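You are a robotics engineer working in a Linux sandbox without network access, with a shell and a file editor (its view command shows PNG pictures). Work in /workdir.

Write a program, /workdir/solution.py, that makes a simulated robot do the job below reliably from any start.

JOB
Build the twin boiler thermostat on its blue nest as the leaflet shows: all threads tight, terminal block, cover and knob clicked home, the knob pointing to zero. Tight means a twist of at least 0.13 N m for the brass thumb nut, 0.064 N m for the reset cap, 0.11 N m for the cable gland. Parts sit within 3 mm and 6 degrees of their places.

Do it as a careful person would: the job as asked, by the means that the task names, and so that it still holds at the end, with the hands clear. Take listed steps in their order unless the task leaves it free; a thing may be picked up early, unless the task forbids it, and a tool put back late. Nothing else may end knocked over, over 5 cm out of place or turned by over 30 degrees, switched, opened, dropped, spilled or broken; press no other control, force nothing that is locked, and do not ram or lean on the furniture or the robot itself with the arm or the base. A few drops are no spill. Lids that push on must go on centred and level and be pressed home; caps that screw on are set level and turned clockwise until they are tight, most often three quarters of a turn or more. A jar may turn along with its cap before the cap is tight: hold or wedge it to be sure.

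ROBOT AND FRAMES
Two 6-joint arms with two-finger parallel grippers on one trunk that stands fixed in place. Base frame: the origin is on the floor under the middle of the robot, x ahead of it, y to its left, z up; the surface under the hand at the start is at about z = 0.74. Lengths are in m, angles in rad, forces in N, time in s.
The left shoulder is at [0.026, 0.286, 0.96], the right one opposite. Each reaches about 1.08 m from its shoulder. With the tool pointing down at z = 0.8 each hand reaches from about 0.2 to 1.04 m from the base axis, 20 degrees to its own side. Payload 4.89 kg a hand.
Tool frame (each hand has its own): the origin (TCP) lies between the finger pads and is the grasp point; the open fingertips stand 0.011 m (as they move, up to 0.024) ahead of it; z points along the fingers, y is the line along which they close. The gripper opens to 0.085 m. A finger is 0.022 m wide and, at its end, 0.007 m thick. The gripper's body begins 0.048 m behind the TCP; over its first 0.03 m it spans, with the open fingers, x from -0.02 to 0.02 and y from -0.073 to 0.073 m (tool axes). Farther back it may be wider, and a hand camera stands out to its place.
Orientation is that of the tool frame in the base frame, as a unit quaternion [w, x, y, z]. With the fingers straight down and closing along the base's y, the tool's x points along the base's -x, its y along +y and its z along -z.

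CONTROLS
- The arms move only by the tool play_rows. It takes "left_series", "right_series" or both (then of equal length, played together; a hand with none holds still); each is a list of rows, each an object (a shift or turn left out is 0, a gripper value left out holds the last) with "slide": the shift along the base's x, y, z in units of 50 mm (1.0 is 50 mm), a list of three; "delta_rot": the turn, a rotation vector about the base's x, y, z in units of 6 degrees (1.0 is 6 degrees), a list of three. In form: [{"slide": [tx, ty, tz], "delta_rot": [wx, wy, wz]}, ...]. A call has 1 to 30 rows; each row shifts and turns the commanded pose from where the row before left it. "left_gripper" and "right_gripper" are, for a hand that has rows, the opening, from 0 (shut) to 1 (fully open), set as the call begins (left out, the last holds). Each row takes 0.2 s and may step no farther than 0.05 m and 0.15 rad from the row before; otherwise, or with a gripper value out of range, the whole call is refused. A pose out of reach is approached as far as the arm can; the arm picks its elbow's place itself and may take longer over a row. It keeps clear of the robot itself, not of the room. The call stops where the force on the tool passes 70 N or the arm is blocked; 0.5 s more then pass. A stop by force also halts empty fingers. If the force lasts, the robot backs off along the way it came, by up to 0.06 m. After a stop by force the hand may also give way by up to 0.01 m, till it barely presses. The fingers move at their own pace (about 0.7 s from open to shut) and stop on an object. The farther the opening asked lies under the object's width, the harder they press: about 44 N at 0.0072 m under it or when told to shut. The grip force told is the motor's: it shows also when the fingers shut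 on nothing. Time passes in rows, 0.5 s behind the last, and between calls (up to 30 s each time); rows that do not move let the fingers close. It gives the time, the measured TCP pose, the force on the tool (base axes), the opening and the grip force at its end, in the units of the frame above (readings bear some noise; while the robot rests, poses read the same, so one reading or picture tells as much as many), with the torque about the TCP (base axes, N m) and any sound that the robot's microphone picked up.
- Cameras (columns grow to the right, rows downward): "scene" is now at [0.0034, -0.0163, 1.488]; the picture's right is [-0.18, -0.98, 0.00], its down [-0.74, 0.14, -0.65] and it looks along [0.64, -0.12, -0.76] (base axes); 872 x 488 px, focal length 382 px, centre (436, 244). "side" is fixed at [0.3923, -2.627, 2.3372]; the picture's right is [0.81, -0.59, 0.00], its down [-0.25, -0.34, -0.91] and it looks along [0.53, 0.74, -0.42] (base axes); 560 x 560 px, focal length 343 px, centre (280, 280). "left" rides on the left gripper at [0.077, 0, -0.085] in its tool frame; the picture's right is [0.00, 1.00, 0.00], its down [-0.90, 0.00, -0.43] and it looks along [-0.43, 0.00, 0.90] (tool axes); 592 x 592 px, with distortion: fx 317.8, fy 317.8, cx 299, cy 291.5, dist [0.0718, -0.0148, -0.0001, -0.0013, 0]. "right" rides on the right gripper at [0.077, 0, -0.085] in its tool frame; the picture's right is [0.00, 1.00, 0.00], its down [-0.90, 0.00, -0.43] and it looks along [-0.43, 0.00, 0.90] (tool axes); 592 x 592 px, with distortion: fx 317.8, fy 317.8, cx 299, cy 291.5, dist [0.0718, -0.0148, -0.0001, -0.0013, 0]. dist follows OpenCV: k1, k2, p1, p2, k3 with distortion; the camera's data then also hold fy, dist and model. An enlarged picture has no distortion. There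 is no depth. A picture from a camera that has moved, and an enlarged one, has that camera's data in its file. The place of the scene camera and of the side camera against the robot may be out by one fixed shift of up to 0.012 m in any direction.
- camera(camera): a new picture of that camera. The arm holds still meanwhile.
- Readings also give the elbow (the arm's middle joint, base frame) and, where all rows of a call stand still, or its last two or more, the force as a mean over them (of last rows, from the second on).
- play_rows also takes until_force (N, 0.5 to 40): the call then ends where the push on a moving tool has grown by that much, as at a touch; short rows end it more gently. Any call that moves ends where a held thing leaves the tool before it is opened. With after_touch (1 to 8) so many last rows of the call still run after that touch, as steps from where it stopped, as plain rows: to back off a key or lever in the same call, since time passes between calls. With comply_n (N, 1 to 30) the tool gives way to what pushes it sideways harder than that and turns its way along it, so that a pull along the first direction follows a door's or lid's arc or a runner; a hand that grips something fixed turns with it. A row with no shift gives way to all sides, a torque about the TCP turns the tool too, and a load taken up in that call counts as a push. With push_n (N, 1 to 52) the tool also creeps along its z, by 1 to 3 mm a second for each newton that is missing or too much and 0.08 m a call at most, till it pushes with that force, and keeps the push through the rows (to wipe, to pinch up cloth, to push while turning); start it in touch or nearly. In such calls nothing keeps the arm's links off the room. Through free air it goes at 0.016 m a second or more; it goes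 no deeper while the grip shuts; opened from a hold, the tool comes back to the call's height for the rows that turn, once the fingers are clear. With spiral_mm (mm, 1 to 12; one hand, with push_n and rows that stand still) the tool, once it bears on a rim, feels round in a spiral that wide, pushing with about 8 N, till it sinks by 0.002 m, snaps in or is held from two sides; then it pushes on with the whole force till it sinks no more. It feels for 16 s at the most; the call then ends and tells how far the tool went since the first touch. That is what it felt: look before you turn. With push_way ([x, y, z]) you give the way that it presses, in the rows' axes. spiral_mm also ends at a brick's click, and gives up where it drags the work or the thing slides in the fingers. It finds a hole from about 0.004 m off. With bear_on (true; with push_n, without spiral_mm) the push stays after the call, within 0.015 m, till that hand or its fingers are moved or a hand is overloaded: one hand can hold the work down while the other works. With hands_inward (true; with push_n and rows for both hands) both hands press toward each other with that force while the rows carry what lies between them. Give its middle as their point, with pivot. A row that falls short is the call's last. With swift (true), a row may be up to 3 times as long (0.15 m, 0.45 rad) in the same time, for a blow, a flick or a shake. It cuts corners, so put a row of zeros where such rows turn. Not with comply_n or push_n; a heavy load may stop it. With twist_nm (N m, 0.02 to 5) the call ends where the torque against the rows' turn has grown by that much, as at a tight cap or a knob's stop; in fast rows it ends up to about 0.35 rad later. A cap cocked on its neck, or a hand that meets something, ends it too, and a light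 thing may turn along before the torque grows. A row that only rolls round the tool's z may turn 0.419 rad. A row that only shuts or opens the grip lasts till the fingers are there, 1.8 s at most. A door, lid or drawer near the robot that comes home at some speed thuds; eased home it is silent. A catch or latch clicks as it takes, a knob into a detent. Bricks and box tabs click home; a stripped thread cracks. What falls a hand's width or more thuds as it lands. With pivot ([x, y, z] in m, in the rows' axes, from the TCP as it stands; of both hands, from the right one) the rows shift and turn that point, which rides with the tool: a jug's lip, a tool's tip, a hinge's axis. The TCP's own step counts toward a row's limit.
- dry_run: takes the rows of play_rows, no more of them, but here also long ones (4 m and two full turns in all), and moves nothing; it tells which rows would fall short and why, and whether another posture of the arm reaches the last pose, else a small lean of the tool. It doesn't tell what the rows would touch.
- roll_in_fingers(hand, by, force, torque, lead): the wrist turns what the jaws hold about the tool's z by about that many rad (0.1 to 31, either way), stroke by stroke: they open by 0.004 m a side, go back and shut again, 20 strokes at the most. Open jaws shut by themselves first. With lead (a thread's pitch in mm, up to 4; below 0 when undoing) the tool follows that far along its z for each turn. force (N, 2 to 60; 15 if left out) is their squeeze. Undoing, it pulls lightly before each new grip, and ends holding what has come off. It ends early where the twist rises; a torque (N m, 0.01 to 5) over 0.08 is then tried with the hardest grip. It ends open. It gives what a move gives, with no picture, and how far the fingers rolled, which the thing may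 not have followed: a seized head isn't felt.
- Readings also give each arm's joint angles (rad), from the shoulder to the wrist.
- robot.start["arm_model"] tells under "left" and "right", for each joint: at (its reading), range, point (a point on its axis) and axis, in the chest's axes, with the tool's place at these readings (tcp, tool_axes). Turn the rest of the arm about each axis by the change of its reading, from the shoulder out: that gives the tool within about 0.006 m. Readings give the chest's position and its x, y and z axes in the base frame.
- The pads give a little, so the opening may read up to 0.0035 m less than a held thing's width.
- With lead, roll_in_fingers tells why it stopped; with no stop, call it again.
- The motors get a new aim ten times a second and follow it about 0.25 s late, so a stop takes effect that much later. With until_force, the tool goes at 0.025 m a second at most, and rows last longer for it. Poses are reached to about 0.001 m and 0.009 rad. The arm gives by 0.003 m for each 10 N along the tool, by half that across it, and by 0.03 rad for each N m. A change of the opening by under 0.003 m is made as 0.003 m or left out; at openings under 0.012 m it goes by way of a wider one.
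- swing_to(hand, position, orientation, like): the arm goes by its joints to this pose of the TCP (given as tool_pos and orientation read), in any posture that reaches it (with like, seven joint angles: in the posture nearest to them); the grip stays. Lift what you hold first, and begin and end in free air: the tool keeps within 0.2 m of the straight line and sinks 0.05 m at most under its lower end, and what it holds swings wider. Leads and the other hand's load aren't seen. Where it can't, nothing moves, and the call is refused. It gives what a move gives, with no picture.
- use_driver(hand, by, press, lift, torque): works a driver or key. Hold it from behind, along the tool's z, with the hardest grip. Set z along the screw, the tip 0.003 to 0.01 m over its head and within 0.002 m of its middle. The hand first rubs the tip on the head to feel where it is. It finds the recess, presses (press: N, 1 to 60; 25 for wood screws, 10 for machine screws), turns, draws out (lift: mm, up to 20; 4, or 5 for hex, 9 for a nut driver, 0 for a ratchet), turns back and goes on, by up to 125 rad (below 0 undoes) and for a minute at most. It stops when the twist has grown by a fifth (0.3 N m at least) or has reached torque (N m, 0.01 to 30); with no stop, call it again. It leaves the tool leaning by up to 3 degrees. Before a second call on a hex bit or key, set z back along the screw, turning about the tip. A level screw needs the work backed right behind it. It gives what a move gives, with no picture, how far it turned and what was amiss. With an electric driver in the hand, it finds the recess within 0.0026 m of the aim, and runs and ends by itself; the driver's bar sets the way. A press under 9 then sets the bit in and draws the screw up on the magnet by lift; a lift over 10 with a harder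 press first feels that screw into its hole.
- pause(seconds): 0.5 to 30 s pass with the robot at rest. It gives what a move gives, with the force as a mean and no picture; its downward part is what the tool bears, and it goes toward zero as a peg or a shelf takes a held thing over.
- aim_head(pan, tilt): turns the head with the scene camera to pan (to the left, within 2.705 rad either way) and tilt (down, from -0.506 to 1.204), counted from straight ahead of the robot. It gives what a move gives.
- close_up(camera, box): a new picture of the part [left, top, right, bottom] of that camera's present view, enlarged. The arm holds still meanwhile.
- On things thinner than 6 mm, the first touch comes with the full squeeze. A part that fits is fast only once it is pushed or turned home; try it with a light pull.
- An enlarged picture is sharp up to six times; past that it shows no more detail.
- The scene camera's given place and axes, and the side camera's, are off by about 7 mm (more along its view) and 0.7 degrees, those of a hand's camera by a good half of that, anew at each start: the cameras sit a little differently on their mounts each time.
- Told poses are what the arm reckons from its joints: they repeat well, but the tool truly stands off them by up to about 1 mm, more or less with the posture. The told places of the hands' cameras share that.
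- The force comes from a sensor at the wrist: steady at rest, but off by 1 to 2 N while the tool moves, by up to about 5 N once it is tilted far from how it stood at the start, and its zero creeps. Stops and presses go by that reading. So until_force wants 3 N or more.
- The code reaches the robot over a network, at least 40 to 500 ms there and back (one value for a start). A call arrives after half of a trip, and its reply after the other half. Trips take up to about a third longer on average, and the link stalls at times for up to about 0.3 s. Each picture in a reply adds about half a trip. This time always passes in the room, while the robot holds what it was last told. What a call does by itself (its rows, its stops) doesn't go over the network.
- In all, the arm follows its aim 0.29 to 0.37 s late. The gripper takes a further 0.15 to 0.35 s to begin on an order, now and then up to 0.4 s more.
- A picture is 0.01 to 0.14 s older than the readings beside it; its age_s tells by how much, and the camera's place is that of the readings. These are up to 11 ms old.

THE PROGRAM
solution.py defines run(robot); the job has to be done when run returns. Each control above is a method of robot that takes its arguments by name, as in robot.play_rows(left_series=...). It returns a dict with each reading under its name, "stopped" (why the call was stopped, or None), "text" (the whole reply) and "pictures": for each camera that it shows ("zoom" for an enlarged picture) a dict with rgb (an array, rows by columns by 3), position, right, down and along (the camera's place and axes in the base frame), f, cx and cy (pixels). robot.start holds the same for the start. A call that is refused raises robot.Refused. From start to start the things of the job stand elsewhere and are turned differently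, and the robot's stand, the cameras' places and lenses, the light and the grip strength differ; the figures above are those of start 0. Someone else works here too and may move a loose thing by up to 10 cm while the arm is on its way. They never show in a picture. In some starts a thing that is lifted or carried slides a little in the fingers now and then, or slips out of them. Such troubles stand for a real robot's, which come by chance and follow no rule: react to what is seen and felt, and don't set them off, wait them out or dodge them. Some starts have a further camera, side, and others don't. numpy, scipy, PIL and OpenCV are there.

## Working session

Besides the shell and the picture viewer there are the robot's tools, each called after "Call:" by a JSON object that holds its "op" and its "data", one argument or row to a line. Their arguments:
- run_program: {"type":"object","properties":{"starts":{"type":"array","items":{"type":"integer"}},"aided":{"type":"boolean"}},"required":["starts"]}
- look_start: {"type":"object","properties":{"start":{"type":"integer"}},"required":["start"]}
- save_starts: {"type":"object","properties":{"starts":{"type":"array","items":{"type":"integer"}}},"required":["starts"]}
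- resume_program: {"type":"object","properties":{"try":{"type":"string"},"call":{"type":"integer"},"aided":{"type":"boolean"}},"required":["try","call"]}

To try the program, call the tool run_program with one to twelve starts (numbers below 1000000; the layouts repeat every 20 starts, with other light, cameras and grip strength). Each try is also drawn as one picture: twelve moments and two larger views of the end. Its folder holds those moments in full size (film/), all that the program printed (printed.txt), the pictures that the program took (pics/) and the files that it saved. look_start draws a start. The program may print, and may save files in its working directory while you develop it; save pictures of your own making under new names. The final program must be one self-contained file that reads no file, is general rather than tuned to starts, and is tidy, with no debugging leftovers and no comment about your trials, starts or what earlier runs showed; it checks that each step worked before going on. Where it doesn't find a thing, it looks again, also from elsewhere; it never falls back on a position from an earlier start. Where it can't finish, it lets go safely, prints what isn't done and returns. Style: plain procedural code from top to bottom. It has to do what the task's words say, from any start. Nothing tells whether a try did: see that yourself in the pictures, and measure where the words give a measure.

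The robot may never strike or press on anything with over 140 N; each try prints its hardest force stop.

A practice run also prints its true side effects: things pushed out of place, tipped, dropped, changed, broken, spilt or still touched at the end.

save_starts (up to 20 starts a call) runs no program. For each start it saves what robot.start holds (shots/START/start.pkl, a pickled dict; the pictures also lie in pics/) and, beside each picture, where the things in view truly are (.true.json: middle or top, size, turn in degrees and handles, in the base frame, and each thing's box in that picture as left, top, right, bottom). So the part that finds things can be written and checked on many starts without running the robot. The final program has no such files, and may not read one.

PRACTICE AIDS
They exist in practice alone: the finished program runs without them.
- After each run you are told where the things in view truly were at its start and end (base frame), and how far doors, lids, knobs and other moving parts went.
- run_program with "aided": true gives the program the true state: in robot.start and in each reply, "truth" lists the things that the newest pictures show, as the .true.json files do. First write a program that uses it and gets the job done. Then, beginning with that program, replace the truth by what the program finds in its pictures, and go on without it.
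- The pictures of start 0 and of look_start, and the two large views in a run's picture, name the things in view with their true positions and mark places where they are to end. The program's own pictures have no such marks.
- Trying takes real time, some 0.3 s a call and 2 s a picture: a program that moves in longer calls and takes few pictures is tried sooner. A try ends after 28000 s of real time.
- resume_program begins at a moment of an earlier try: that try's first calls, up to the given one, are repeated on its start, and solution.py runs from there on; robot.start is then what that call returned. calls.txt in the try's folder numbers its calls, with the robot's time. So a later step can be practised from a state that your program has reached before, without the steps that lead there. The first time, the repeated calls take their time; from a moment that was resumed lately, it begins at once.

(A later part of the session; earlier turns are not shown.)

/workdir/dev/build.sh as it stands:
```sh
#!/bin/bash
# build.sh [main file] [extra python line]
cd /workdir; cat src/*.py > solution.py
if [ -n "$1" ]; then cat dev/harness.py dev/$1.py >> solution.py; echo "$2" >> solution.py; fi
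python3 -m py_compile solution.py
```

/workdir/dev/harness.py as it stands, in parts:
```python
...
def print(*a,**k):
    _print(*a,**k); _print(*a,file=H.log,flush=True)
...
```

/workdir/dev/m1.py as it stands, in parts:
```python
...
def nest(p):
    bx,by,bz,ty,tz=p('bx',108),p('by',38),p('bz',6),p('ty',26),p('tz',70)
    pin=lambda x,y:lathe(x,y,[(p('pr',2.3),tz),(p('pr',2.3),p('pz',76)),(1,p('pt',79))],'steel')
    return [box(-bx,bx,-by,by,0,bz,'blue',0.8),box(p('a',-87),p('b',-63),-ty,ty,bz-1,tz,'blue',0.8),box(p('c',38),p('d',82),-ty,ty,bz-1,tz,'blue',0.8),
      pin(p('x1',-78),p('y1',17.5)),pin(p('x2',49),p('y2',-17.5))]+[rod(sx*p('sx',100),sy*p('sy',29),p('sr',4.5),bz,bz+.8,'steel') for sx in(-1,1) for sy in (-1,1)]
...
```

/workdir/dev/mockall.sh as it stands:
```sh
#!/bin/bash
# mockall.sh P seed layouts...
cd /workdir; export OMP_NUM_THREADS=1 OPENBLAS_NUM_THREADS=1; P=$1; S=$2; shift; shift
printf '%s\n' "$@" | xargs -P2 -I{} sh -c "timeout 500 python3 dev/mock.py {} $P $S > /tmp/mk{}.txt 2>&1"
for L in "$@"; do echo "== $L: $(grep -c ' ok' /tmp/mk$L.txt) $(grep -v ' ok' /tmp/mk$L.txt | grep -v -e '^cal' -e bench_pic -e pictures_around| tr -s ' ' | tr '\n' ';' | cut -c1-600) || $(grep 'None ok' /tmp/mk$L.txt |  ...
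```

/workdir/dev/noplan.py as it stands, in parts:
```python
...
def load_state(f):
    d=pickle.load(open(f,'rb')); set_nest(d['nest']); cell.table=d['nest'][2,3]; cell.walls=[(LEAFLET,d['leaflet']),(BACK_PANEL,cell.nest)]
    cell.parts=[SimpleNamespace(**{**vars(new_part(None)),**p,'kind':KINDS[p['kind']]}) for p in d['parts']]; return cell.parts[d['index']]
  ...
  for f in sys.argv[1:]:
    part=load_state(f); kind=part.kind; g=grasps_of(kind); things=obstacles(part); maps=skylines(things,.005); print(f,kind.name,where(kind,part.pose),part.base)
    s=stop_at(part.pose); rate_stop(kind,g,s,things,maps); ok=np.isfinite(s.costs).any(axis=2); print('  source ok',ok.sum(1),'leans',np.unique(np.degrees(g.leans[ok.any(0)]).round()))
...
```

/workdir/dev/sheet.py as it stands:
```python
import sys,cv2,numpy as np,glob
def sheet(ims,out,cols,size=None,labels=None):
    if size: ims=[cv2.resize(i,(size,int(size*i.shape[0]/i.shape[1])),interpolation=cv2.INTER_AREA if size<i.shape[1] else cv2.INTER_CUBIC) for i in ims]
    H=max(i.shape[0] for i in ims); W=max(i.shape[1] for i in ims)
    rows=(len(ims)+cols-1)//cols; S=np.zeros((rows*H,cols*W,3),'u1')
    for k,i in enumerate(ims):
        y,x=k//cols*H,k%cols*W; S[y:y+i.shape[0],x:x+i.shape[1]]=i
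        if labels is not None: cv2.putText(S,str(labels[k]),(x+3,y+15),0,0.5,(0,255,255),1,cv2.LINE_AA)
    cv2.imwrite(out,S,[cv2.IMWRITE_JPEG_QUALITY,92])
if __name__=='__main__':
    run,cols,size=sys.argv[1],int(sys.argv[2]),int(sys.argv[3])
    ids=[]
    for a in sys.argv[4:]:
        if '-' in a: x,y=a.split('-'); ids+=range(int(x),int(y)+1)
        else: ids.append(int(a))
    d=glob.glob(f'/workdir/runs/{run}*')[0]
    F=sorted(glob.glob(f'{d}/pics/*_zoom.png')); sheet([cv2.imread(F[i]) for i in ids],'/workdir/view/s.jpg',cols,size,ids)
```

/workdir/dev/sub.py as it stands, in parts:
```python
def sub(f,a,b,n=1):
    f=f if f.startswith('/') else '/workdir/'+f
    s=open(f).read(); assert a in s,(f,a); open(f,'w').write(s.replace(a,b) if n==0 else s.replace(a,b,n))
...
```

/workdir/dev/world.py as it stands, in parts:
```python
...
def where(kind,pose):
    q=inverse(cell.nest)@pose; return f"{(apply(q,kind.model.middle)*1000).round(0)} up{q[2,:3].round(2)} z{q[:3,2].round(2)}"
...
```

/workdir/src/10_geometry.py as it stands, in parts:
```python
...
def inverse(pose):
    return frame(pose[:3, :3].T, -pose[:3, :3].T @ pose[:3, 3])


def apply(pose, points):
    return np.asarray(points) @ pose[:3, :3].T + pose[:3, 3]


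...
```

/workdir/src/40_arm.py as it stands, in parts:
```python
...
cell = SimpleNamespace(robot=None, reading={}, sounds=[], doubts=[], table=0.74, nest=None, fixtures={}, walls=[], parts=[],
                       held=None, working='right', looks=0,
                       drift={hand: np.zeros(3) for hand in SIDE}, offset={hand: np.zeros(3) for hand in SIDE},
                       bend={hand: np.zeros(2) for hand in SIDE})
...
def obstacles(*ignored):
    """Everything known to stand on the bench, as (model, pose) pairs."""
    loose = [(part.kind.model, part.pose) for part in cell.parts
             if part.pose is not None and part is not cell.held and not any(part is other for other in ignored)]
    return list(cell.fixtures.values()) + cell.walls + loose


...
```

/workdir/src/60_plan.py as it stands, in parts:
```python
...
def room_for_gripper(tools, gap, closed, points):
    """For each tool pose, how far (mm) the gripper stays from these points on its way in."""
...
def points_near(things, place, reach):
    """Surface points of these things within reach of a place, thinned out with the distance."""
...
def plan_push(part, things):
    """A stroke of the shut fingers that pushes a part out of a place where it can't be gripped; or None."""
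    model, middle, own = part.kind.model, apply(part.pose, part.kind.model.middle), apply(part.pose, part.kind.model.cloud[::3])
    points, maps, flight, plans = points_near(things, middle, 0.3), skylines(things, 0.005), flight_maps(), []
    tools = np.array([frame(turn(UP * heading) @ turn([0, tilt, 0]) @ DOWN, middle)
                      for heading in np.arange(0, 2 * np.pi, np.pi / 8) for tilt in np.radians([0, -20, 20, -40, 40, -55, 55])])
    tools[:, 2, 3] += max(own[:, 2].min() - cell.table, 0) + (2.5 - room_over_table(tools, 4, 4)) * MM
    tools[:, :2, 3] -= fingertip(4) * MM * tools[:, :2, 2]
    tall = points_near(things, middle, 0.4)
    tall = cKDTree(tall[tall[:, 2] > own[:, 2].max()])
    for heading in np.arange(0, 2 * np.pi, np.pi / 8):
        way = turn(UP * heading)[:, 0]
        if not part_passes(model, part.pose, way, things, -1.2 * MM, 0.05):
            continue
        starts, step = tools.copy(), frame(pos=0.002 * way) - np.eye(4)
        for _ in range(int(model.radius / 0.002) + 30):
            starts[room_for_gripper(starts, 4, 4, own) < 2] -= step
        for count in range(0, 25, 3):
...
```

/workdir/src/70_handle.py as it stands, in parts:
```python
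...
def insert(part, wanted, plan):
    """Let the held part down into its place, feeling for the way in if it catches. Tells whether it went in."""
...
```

```bash
cd /workdir; export OMP_NUM_THREADS=1 OPENBLAS_NUM_THREADS=1; sed -i 's/where(kind,part.pose),part.base)/where(kind,part.pose),base_of(part))/' dev/noplan.py; cat dev/world.py; cat dev/env.py | head -12; ls runs/014_*/vw/*noplan*; cat > /tmp/b.py <<'E'
exec(open('/workdir/dev/noplan.py').read().split("if __name__")[0])
for f in sys.argv[1:]:
    part=load_state(f); t=time.time(); m=plan_push(part,obstacles(part))
    print(f,part.kind.name,where(part.kind,part.pose),m and (m.hand,m.start[:3,2].round(2),(apply(inverse(cell.nest),m.start[:3,3])*1000).round(),(cell.nest[:3,:3].T@m.shift*1000).round()),time.time()-t)
E
python3 /tmp/b.py runs/014_*/vw/*noplan* 2>&1 | tail -30
```

```text
exec(open('/workdir/dev/env.py').read())
def world(L):
    cal=pickle.load(open(f'/workdir/keep/survey/cal{L}.pkl','rb')); N=cal['right'][1].copy(); N[:3,3]=(N[:3,3]+cal['left'][1][:3,3])/2; set_nest(N); cell.table=N[2,3]
    lf,found=pickle.load(open(f'/workdir/keep/survey/found{L}.pkl','rb'))
    cell.walls=[(LEAFLET,lf),(BACK_PANEL,N)]; cell.parts=[new_part(KINDS[n]) for n,p in found]
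    for q,(n,p) in zip(cell.parts,found): q.pose=p
def where(kind,pose):
    q=inverse(cell.nest)@pose; return f"{(apply(q,kind.model.middle)*1000).round(0)} up{q[2,:3].round(2)} z{q[:3,2].round(2)}"
def tl(T): return f"{np.degrees(np.arccos(min(1,-T[2,2]))):.0f}{'^' if T[2,0]>.1 else 'v' if T[2,0]<-.1 else ''}"
"""dev: exec the source files into one namespace"""
import glob,sys,pickle,time,os,json
sys.path.insert(0,'/workdir/dev')
for _f in sorted(glob.glob('/workdir/src/*.py')): exec(compile(open(_f).read(),_f,'exec'))
np.set_printoptions(precision=3,suppress=True,linewidth=170)
from sheet import sheet
def overlay(view,items,crop=None,size=None,others=(),k=2,col=(255,0,255),rad=12):
    im=cv2.resize(view.rgb[...,::-1],None,fx=k,fy=k,interpolation=cv2.INTER_CUBIC); U=[np.zeros((0,2))]
    for model,pose in items:
        local=inverse(eye_pose(view))@pose
        ch=facing_edges(model,inverse(local)[:3,3]); ch=ch[unblocked(view,model,pose,model.points[ch],[o for o in items if o[1] is not pose]+list(others))]
        U.append((pixels(view,apply(local,model.points[ch]))+.5)*k-.5)
runs/014_start50/vw/0097_0037_noplan.pkl
runs/014_start50/vw/0118_0046_noplan.pkl
runs/014_start50/vw/0137_0053_noplan.pkl
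runs/014_start50/vw/0159_0062_noplan.pkl
runs/014_start54/vw/0386_0139_noplan.pkl
runs/014_start54/vw/0394_0141_noplan.pkl
runs/014_start54/vw/0400_0143_noplan.pkl
runs/014_start54/vw/0409_0145_noplan.pkl
runs/014_start50/vw/0097_0037_noplan.pkl chassis [-99. 170.  33.] up[-0. -0.  1.] z[-0.  0.  1.] ('right', array([ 0.,  0., -1.]), array([-58., 129.,  27.]), array([-34.,  34.,   0.])) 9.70871615409851
runs/014_start50/vw/0118_0046_noplan.pkl chassis [-99. 170.  33.] up[-0. -0.  1.] z[-0.  0.  1.] ('right', array([ 0.,  0., -1.]), array([-58., 129.,  27.]), array([-34.,  34.,   0.])) 7.768052577972412
runs/014_start50/vw/0137_0053_noplan.pkl chassis [-99. 170.  33.] up[-0. -0.  1.] z[-0.  0.  1.] ('right', array([ 0.,  0., -1.]), array([-58., 129.,  27.]), array([-34.,  34.,   0.])) 6.334751129150391
runs/014_start50/vw/0159_0062_noplan.pkl chassis [-99. 170.  33.] up[-0. -0.  1.] z[-0.  0.  1.] ('right', array([ 0.,  0., -1.]), array([-58., 129.,  27.]), array([-34.,  34.,   0.])) 6.2436041831970215
runs/014_start54/vw/0386_0139_noplan.pkl blade [-262.   42.    4.] up[-0.  0.  1.] z[ 0. -0.  1.] ('left', array([ 0.58,  0.58, -0.57]), array([-248.,   29.,   38.]), array([ 18., -44.,   0.])) 1.6049649715423584
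runs/014_start54/vw/0394_0141_noplan.pkl blade [-262.   43.    5.] up[-0.01  0.04  1.  ] z[-0.02 -0.04  1.  ] ('right', array([ 0.82, -0.  , -0.57]), array([-262.,   61.,   25.]), array([  0., -48.,   0.])) 1.8407070636749268
runs/014_start54/vw/0400_0143_noplan.pkl blade [-262.   42.    4.] up[-0.01  0.    1.  ] z[ 0.   -0.01  1.  ] ('left', array([ 0.58,  0.58, -0.57]), array([-248.,   29.,   38.]), array([ 18., -44.,   0.])) 1.8813650608062744
runs/014_start54/vw/0409_0145_noplan.pkl blade [-262.   42.    5.] up[ 0.01 -0.01  1.  ] z[ 0.01 -0.01  1.  ] ('left', array([ 0.58,  0.58, -0.57]), array([-248.,   28.,   38.]), array([ 18., -44.,   0.])) 1.6855967044830322
```

```bash
cd /workdir; export OMP_NUM_THREADS=1 OPENBLAS_NUM_THREADS=1; python3 - <<'E'
import sys; sys.path.insert(0,'dev')
from sub import *
sub('src/60_plan.py',"""    tall = points_near(things, middle, 0.4)
""","""    tools, tall = tools[room_for_gripper(tools, 4, 4, own) < -1.5], points_near(things, middle, 0.4)
""")
E
cat dev/sub.py; python3 /tmp/b.py runs/014_start54/vw/*noplan* 2>&1 | tail -30; cat src/40_arm.py
```

```text
def sub(f,a,b,n=1):
    f=f if f.startswith('/') else '/workdir/'+f
    s=open(f).read(); assert a in s,(f,a); open(f,'w').write(s.replace(a,b) if n==0 else s.replace(a,b,n))
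def between(f,a,b,new):
    """replace from the start of a up to (not including) b; b=None: to the end"""
    f=f if f.startswith('/') else '/workdir/'+f
    s=open(f).read(); i=s.index(a); j=len(s) if b is None else s.index(b,i+1); open(f,'w').write(s[:i]+new+s[j:])
runs/014_start54/vw/0386_0139_noplan.pkl blade [-262.   42.    4.] up[-0.  0.  1.] z[ 0. -0.  1.] ('right', array([ 0.82, -0.  , -0.57]), array([-262.,   59.,   25.]), array([  0., -48.,   0.])) 1.5206084251403809
runs/014_start54/vw/0394_0141_noplan.pkl blade [-262.   43.    5.] up[-0.01  0.04  1.  ] z[-0.02 -0.04  1.  ] ('right', array([ 0.82, -0.  , -0.57]), array([-262.,   61.,   25.]), array([  0., -48.,   0.])) 1.409602403640747
runs/014_start54/vw/0400_0143_noplan.pkl blade [-262.   42.    4.] up[-0.01  0.    1.  ] z[ 0.   -0.01  1.  ] ('right', array([ 0.82, -0.  , -0.57]), array([-262.,   59.,   25.]), array([  0., -48.,   0.])) 1.4115099906921387
runs/014_start54/vw/0409_0145_noplan.pkl blade [-262.   42.    5.] up[ 0.01 -0.01  1.  ] z[ 0.01 -0.01  1.  ] ('right', array([ 0.82, -0.  , -0.57]), array([-262.,   59.,   26.]), array([  0., -48.,   0.])) 1.3893539905548096


# ---------------------------------------------------------------- the arms

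SIDE = {'left': 1, 'right': -1}
UPPER_ARM, FOREARM, WRIST_OFFSET, WRIST_DROP, TOOL_LENGTH = 0.425, 0.392, 0.134, 0.1, 0.242
ARM_RADIUS, FULL_GAP = 0.06, 85.0
DOWN = np.diag([-1.0, 1.0, -1.0])
CAMERA_MOUNT = frame(turn([0, -np.radians(25.5), 0]) @ turn([0, 0, np.pi / 2]), (0.077, 0, -0.085))
MOUNT_ERROR = {'scene': np.eye(4), 'left': np.eye(4), 'right': np.eye(4)}

cell = SimpleNamespace(robot=None, reading={}, sounds=[], doubts=[], table=0.74, nest=None, fixtures={}, walls=[], parts=[],
                       held=None, working='right', looks=0,
                       drift={hand: np.zeros(3) for hand in SIDE}, offset={hand: np.zeros(3) for hand in SIDE},
                       bend={hand: np.zeros(2) for hand in SIDE})


def arm_base(hand):
    return np.array([0.06, 0.42 * SIDE[hand], 0.96])


def dot(a, b):
    return np.sum(a * b, axis=-1)


def posture(hand, tools):
    """For a stack of tool poses: joint angles, whether the arm gets there, and balls that cover its forearm and wrist."""
    side, x, z = SIDE[hand], tools[:, :3, 0], tools[:, :3, 2]
    wrist = tools[:, :3, 3] - TOOL_LENGTH * z - arm_base(hand)
    reach = np.hypot(wrist[:, 0], wrist[:, 1])
    pan = np.arctan2(wrist[:, 1], wrist[:, 0]) + side * np.arcsin(np.minimum(WRIST_OFFSET / reach, 1))
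    out = np.column_stack([np.cos(pan), np.sin(pan), 0 * pan])
    across = np.cross(UP, out)
    drop = unit(np.cross(z, across))
    knuckle = wrist - WRIST_DROP * drop
    bend = (dot(knuckle, out) ** 2 + knuckle[:, 2] ** 2 - UPPER_ARM ** 2 - FOREARM ** 2) / (2 * UPPER_ARM * FOREARM)
    elbow = np.arccos(np.clip(bend, -1, 1))
    lift = np.arctan2(dot(knuckle, out), knuckle[:, 2]) - np.arctan2(FOREARM * np.sin(elbow), UPPER_ARM + FOREARM * np.cos(elbow))
    pitch, lean = np.arctan2(-drop[:, 2], dot(drop, out)), np.arcsin(np.clip(dot(z, across), -1, 1))
    roll = np.arctan2(dot(np.cross(-drop, x), z), -dot(drop, x))
    able = (bend < 0.975) & (elbow < 2.76) & (reach > 0.25) & (np.abs(roll) < 2.9) & (np.abs(lean) < 1.15) & (np.abs(pitch) < 1.35)
    forearm = out * np.sin(lift + elbow)[:, None] + UP * np.cos(lift + elbow)[:, None]
    balls = [wrist + k * z for k in (-0.01, 0.04, 0.08)] + [knuckle + k * side * across for k in (0, 0.06, 0.135)] \
        + [knuckle + 0.127 * side * across - k * forearm for k in (0.08, 0.16, 0.24)] + [(wrist + knuckle) / 2]
    return np.column_stack([pan, lift, elbow, pitch, lean, roll]), able, np.stack(balls, axis=1) + arm_base(hand)


def tool_axes(joints):
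    """The tool's orientations for a stack of joint angles."""
    angles = np.column_stack([joints[:, 0], joints[:, 3], joints[:, 4], -joints[:, 5]])
    return (Rotation.from_euler('ZYX', angles[:, :3]) * Rotation.from_euler('z', angles[:, 3:])).as_matrix() @ DOWN


def bent(hand, pose, errors):
    """Where the tool truly is at this told pose, if the two joints that lean and pitch it are off by these angles."""
    across, wrist = turn(UP * posture(hand, pose[None])[0][0, 0])[:, 1], apply(pose, -TOOL_LENGTH * UP)
    swing = turn(errors[0] * unit(np.cross(pose[:3, 2], across)) + errors[1] * across)
    return frame(swing @ pose[:3, :3], wrist + swing @ (pose[:3, 3] - wrist))


def fingertip(gap):
    """How far the fingertips stand ahead of the tool's origin at this opening (mm)."""
    return np.sqrt(57.15 ** 2 - (gap / 2 - 6) ** 2) - 32.95


def gripper_boxes(gap, closed=None):
    """Boxes (x0, x1, y0, y1, z0, z1 in mm) over one half of the gripper, as it closes from gap to closed."""
    closed = gap if closed is None else closed
    inner, outer, tip = closed / 2, gap / 2, max(fingertip(gap), fingertip(closed))
    return np.array([[-11, 11, inner, outer + 7.5, tip - 40, tip],
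                     [-8, 8, inner + 7, outer + 14, tip - 40, tip - 5.5],
                     [-15, 15, max(inner - 2, 0), outer + 23, tip - 54, tip - 36],
                     [-19.5, 19.5, max(inner - 12, 0), min(outer + 38, 74), -60, tip - 44],
                     [-15, 15, 20, min(outer + 54, 75), -60, tip - 56],
                     [-20, 20, 0, 75, -102, -48],
                     [-38, 38, 0, 38, -150, -98],
                     [-58, -35, 0, 22, -120, -82],
                     [30, 66, 0, 12, -140, -100],
                     [64, 99, 0, 17, -122, -84]])


@lru_cache(maxsize=None)
def gripper_shape(gap, count=None):
    return shape(16, *[box(x0, x1, *sorted((s * y0, s * y1)), z0, z1, 'dark')
                       for x0, x1, y0, y1, z0, z1 in gripper_boxes(gap)[:count] for s in (-1, 1)])


def order(name, **arguments):
    """One call to the robot; its readings and sounds are kept."""
    reply = getattr(cell.robot, name)(**arguments)
    cell.reading.update(reply)
    cell.sounds.append(str(reply.get('heard', '')))
    return reply


def tool(hand):
    """The tool's pose, brought in line with the place last told for its camera."""
    w, x, y, z = cell.reading[hand + '_orientation']
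    told = frame(Rotation.from_quat([x, y, z, w]).as_matrix(), cell.reading[hand + '_tool_pos'])
    return shifted(bent(hand, told, cell.bend[hand]), cell.drift[hand])


def finger_gap(hand):
    return cell.reading[hand + '_finger_gap'] / MM


def play(hand, poses, gap=None, **options):
    """Take the tool through these poses, one to a row. Tells whether it got to the last."""
    poses = [tool(hand)] + list(poses)
    rows = [{'slide': ((b[:3, 3] - a[:3, 3]) / 0.05).tolist(),
             'delta_rot': (np.degrees(rotvec(b[:3, :3] @ a[:3, :3].T)) / 6).tolist()} for a, b in zip(poses, poses[1:])]
    if gap is not None:
        options[hand + '_gripper'] = float(np.clip(gap / FULL_GAP, 0, 1))
    for first in range(0, len(rows), 30):
        stopped = order('play_rows', **{hand + '_series': rows[first:first + 30]}, **options)['stopped']
        error = inverse(poses[min(first + 30, len(rows))]) @ tool(hand)
        if stopped or np.linalg.norm(error[:3, 3]) > 5 * MM or np.linalg.norm(rotvec(error[:3, :3])) > 0.06:
            return False
    return True


def line(start, goal, step=0.045):
    shift, swing = goal[:3, 3] - start[:3, 3], rotvec(goal[:3, :3] @ start[:3, :3].T)
    count = int(max(np.linalg.norm(shift) / step, np.linalg.norm(swing) / 0.14)) + 1
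    return [frame(turn(swing * k) @ start[:3, :3], start[:3, 3] + shift * k) for k in np.arange(1, count + 1) / count]


def move(hand, goal, step=0.045, gap=None, **options):
    return play(hand, line(tool(hand), goal, step), gap, **options)


def set_gap(hand, gap):
    return play(hand, [tool(hand)], gap)


# ---------------------------------------------------------------- travelling over the bench

GRID, GRID_CORNER, GRID_SIZE = 0.005, np.array([-0.2, -1.4]), np.array([400, 560])
LOWEST_FLIGHT, FLIGHT_MARGIN = 0.075, 0.02


def obstacles(*ignored):
    """Everything known to stand on the bench, as (model, pose) pairs."""
    loose = [(part.kind.model, part.pose) for part in cell.parts
             if part.pose is not None and part is not cell.held and not any(part is other for other in ignored)]
    return list(cell.fixtures.values()) + cell.walls + loose


@lru_cache(maxsize=None)
def room_shape(reach, height):
    return shape(12, box(-reach, reach, -reach, reach, 0, height, 'bench'))


def flight_maps():
    """Height maps of what the hand has to stay above: the obstacles, and wherever a large part that is lost may have got to."""
    things = obstacles()
    for part in cell.parts:
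        model = part.kind.model
        if part.pose is None and part.last is not None and model.radius > 0.05:
            height = min(apply(part.last, model.corners)[:, 2].max() - cell.table, 2 * model.radius)
            things.append((room_shape(100 + round(model.radius / MM), round(height / MM)),
                           frame(pos=(*apply(part.last, model.middle)[:2], cell.table))))
    return skylines(things, FLIGHT_MARGIN)


def grid_index(points):
    index = np.clip(((points[..., :2] - GRID_CORNER) / GRID).astype(int), 0, GRID_SIZE - 1)
    return index[..., 0], index[..., 1]


def widened(heights, width):
    size = 2 * round(width / GRID) + 1
    return cv2.dilate(heights, cv2.getStructuringElement(cv2.MORPH_ELLIPSE, (size, size)))


def skylines(things, margin):
    """Height maps of these things: one widened by the margin for the hand, one rounded off as well for the arm's balls."""
    heights, radius = np.full(GRID_SIZE, cell.table, np.float32), margin + ARM_RADIUS
    for model, pose in things:
        points = apply(pose, model.cloud)
        np.maximum.at(heights, grid_index(points), points[:, 2])
    rounded = [widened(heights, wide * radius) - low * radius for wide, low in ((0.6, 0), (0.8, 0.2), (0.92, 0.4), (1, 0.6))]
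    return widened(heights, margin), np.max(rounded, axis=0)


def hand_points(hand, gap):
    """Points over the gripper and what it holds, in the tool's frame."""
    points = gripper_shape(round(gap)).cloud
    if cell.held is not None and cell.held.hand == hand:
        cloud = cell.held.kind.model.cloud
        points = np.concatenate([points, apply(cell.held.in_hand, cloud[::len(cloud) // 300 + 1])])
    return points


def lift_needed(hand, poses, points, maps):
    """How far each pose has to rise to clear the height maps."""
    balls = posture(hand, poses)[2]
    world = points @ poses[:, :3, :3].transpose(0, 2, 1) + poses[:, None, :3, 3]
    for_hand = np.maximum(maps[0][grid_index(world)] + FLIGHT_MARGIN, cell.table + LOWEST_FLIGHT) - world[..., 2]
    for_arm = maps[1][grid_index(balls)] + FLIGHT_MARGIN + ARM_RADIUS - balls[..., 2]
    return np.maximum(np.maximum(for_hand.max(axis=1), for_arm.max(axis=1)), 0)


def clear_pose(hand, pose, way, gap, least=0.03, maps=None):
    """The nearest pose along way at which the hand is above everything, or None if the arm doesn't get there."""
    poses = np.array([shifted(pose, way * k) for k in np.arange(least, 0.3, 0.005)])
    good = np.flatnonzero((lift_needed(hand, poses, hand_points(hand, gap), maps or flight_maps()) == 0) & posture(hand, poses)[1])
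    return poses[good[0]] if len(good) else None


def sweep(hand, start, goal):
    """Poses close together along a straight line, with the wrist's joints turning evenly."""
    first, last = posture(hand, np.array([start, goal]))[0]
    count = int(max(np.linalg.norm(goal[:3, 3] - start[:3, 3]) / 0.012, np.abs(last - first)[[0, 3, 4, 5]].sum() / 0.04)) + 2
    share = np.linspace(0, 1, count)[:, None]
    poses = np.tile(np.eye(4), (count, 1, 1))
    poses[:, :3, :3] = tool_axes(first + share * (last - first))
    poses[:, :3, 3] = start[:3, 3] + share * (goal[:3, 3] - start[:3, 3])
    return poses


def arch(heights):
    """The lowest profile over these heights that has no dip."""
    return np.minimum(np.maximum.accumulate(heights), np.maximum.accumulate(heights[::-1])[::-1])


def in_rows(poses, step):
    """Thin dense poses out to rows that gather speed and slow down again."""
    turns = np.einsum('nij,nij->n', poses[1:, :3, :3], poses[:-1, :3, :3])
    effort = np.maximum(np.linalg.norm(np.diff(poses[:, :3, 3], axis=0), axis=1) / step,
                        np.arccos(np.clip((turns - 1) / 2, -1, 1)) / 0.14)
    done = np.concatenate([[0], np.cumsum(effort + 1e-9)])
    steps = np.ones(int(done[-1]) + 2)
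    steps[[0, -1]] = 0.5
    rows = []
    for place in np.interp(np.cumsum(steps) / steps.sum() * done[-1], done, np.arange(len(poses))):
        index = min(int(place), len(poses) - 2)
        a, b, share = poses[index], poses[index + 1], place - index
        rows.append(frame(turn(share * rotvec(b[:3, :3] @ a[:3, :3].T)) @ a[:3, :3], a[:3, 3] + share * (b[:3, 3] - a[:3, 3])))
    return rows


def route(hand, start, goal, gap):
    """Rows up from start, over everything on the bench, and down to goal; None if there is no way."""
    maps, points = flight_maps(), hand_points(hand, gap)
    middle = (start[:3, 3] + goal[:3, 3]) / 2
    nearer = middle - 0.15 * unit((middle - arm_base(hand)) * [1, 1, 0])
    detours = ([], [frame(start[:3, :3], goal[:3, 3])], [frame(goal[:3, :3], start[:3, 3])],
               [frame(start[:3, :3], nearer), frame(goal[:3, :3], nearer)])
    ways = []
    for detour in detours:
        stops = [start, *detour, goal]
        poses = np.concatenate([sweep(hand, a, b) for a, b in zip(stops, stops[1:])])
        poses[:, 2, 3] = arch(poses[:, 2, 3] + lift_needed(hand, poses, points, maps))
        joints, able, _ = posture(hand, poses)
        if (able | (joints[:, 2] > 0.15) & (joints[:, 2] < 2.8) & (np.abs(joints[:, 5]) < 3)).all():
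            rows = in_rows(np.concatenate([[start], poses, [goal]]), 0.046)
            ways.append((len(rows) + 60 * poses[:, 2, 3].max(), rows))
            if poses[:, 2, 3].max() < max(start[2, 3], goal[2, 3], cell.table + 0.15) + 0.03:
                break
    return min(ways, key=lambda way: way[0])[1] if ways else None


def park_pose(hand):
    return frame(DOWN, (0.42, 0.62 * SIDE[hand], 1.1))


def travel(hand, goal, gap=None):
    """Bring a hand to goal through free air, with the other hand out of its way. Tells whether it got there."""
    if cell.working not in (None, hand):
        idle, cell.working = cell.working, None
        if not travel(idle, park_pose(idle)) and not travel(idle, park_pose(idle)):
            return False
    cell.working = hand
    rows = route(hand, tool(hand), goal, max(finger_gap(hand), gap or 0))
    return rows is not None and play(hand, rows, gap)


# ---------------------------------------------------------------- taking pictures


def hand_picture(hand, column, row, half):
    """An enlarged picture of the hand camera's view around this pixel."""
    half = np.clip(half, 49.5, 296)
    column, row = np.clip([column, row], half, 592 - half)
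    reply = order('close_up', camera=hand, box=[float(v) for v in (column - half, row - half, column + half, row + half)])
    view = make_view(reply['pictures']['zoom'], hand)
    view.tool = shifted(bent(hand, view.told @ inverse(CAMERA_MOUNT), cell.bend[hand]), cell.offset[hand])
    view.told = view.tool @ CAMERA_MOUNT
    cell.drift[hand] = cell.drift[hand] + view.tool[:3, 3] - tool(hand)[:3, 3]
    view.blockers = [(gripper_shape(round(finger_gap(hand)), 6), view.tool)]
    if cell.held is not None and cell.held.hand == hand:
        view.blockers.append((cell.held.kind.model, view.tool @ cell.held.in_hand))
    return view


def picture_of(hand, points, margin):
    """An enlarged picture that holds these points and a margin around them."""
    local = apply(inverse(tool(hand) @ CAMERA_MOUNT @ MOUNT_ERROR[hand]), points)
    depth = np.maximum(local[:, 2:], 0.02)
    slopes = np.clip(local[:, :2] / depth, -1, 1)
    uv = (299, 291.5) + 317.8 * slopes * (1 + 0.065 * np.sum(slopes ** 2, axis=1, keepdims=True))
    low, high = (uv - 317.8 * margin / depth).min(axis=0), (uv + 317.8 * margin / depth).max(axis=0)
    return hand_picture(hand, *(low + high) / 2, (high - low).max() / 2)


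def viewpoint(hand, target, distance, heading, slant):
    """The tool pose whose camera sees target from that distance, looking along heading, slant away from straight down."""
    sight = turn([0, 0, heading]) @ [np.sin(slant), 0, -np.cos(slant)]
    right = turn([0, 0, heading]) @ [0, -1, 0]
    axes = np.column_stack([right, np.cross(sight, right), sight]) @ turn([-0.26, 0, 0])
    return frame(axes, target - distance * sight) @ inverse(CAMERA_MOUNT)


def good_viewpoint(hand, target, distance, heading, slant):
    """The first of some viewpoints near the one asked for that the arm gets to without touching anything."""
    changes = [(1, 0, 0, 0), (1, 0, -0.17, 0), (1.15, 0, -0.17, 0), (1, 0.45, -0.1, 0), (1, -0.45, -0.1, 0), (0.88, 0, -0.17, 0),
               (1, 0, -0.17, 0.08), (1, 0.45, -0.1, 0.08), (1, -0.45, -0.1, 0.08), (1.3, 0, -0.3, 0)]
    home = unit((arm_base(hand) - target) * [1, 1, 0])
    poses = np.array([viewpoint(hand, target + nearer * home, distance * scale, heading + swing, slant + tip)
                      for scale, swing, tip, nearer in changes])
    clear = lift_needed(hand, poses, hand_points(hand, FULL_GAP), flight_maps()) == 0
    good = np.flatnonzero(posture(hand, poses)[1] & clear)
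    return poses[good[0]] if len(good) else None
```

```bash
cd /workdir; time dev/mockall.sh 0 0 0 14; time dev/mockall.sh 0.05 1 1 2
```

```text
== 0: 29 The thermostat is built.;rss 162; || sensor sensor blade cover cover gland  [678 t1014 r57] knob right -> nest ok
== 14: 27  dump /tmp/noplan14_280.pkl; look_for blade ;The thermostat is built.;rss 166; || sensor cover cover  [658 t971 r48] knob right -> nest ok
== 1: 33  move_away sensor ; dump /tmp/noplan1_51.pkl;[115 t173 r10] sensor left -> rack TAKE FAILED; look_for sensor ; set_aside deck ;[309 t450 r28] blade left -> nest TAKE FAILED; look_for blade ;[372 t542 r34] blade left -> nest TAKE FAILED; look_for blade ; DROP; set_aside spring ; look_for spring ; set_aside terminal ; set_aside terminal ;The thermostat is built.;rss 167; || blade blade blade nut cover cover  [856 t1282 r75] knob right -> nest ok
== 2: 33 [117 t190 r11] sensor left -> rack TAKE FAILED; look_for sensor ; set_aside deck ; set_aside blade ;[452 t664 r42] nut right -> nest TAKE FAILED; look_for nut ; DROP; set_aside nut ; look_for nut ; set_aside nut ; set_aside cover ;[707 t1081 r69] gland right -> nest TAKE FAILED; look_for gland ; press_on knob ;The thermostat is built.;rss 164; || deck blade cover cover knob  [863 t1312 r79] knob right -> nest ok
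real	0m57.963s
user	1m45.589s
sys	0m0.423s

real	1m20.187s
user	2m34.323s
sys	0m0.325s
```

```bash
cd /workdir; rm -f STOP; dev/build.sh none 'H.limit=2000'; df -h /workdir | tail -1; du -sh runs keep
```

```text
/dev/vda        252G  3.4G   78G   5% /
1.5G	runs
328M	keep
```

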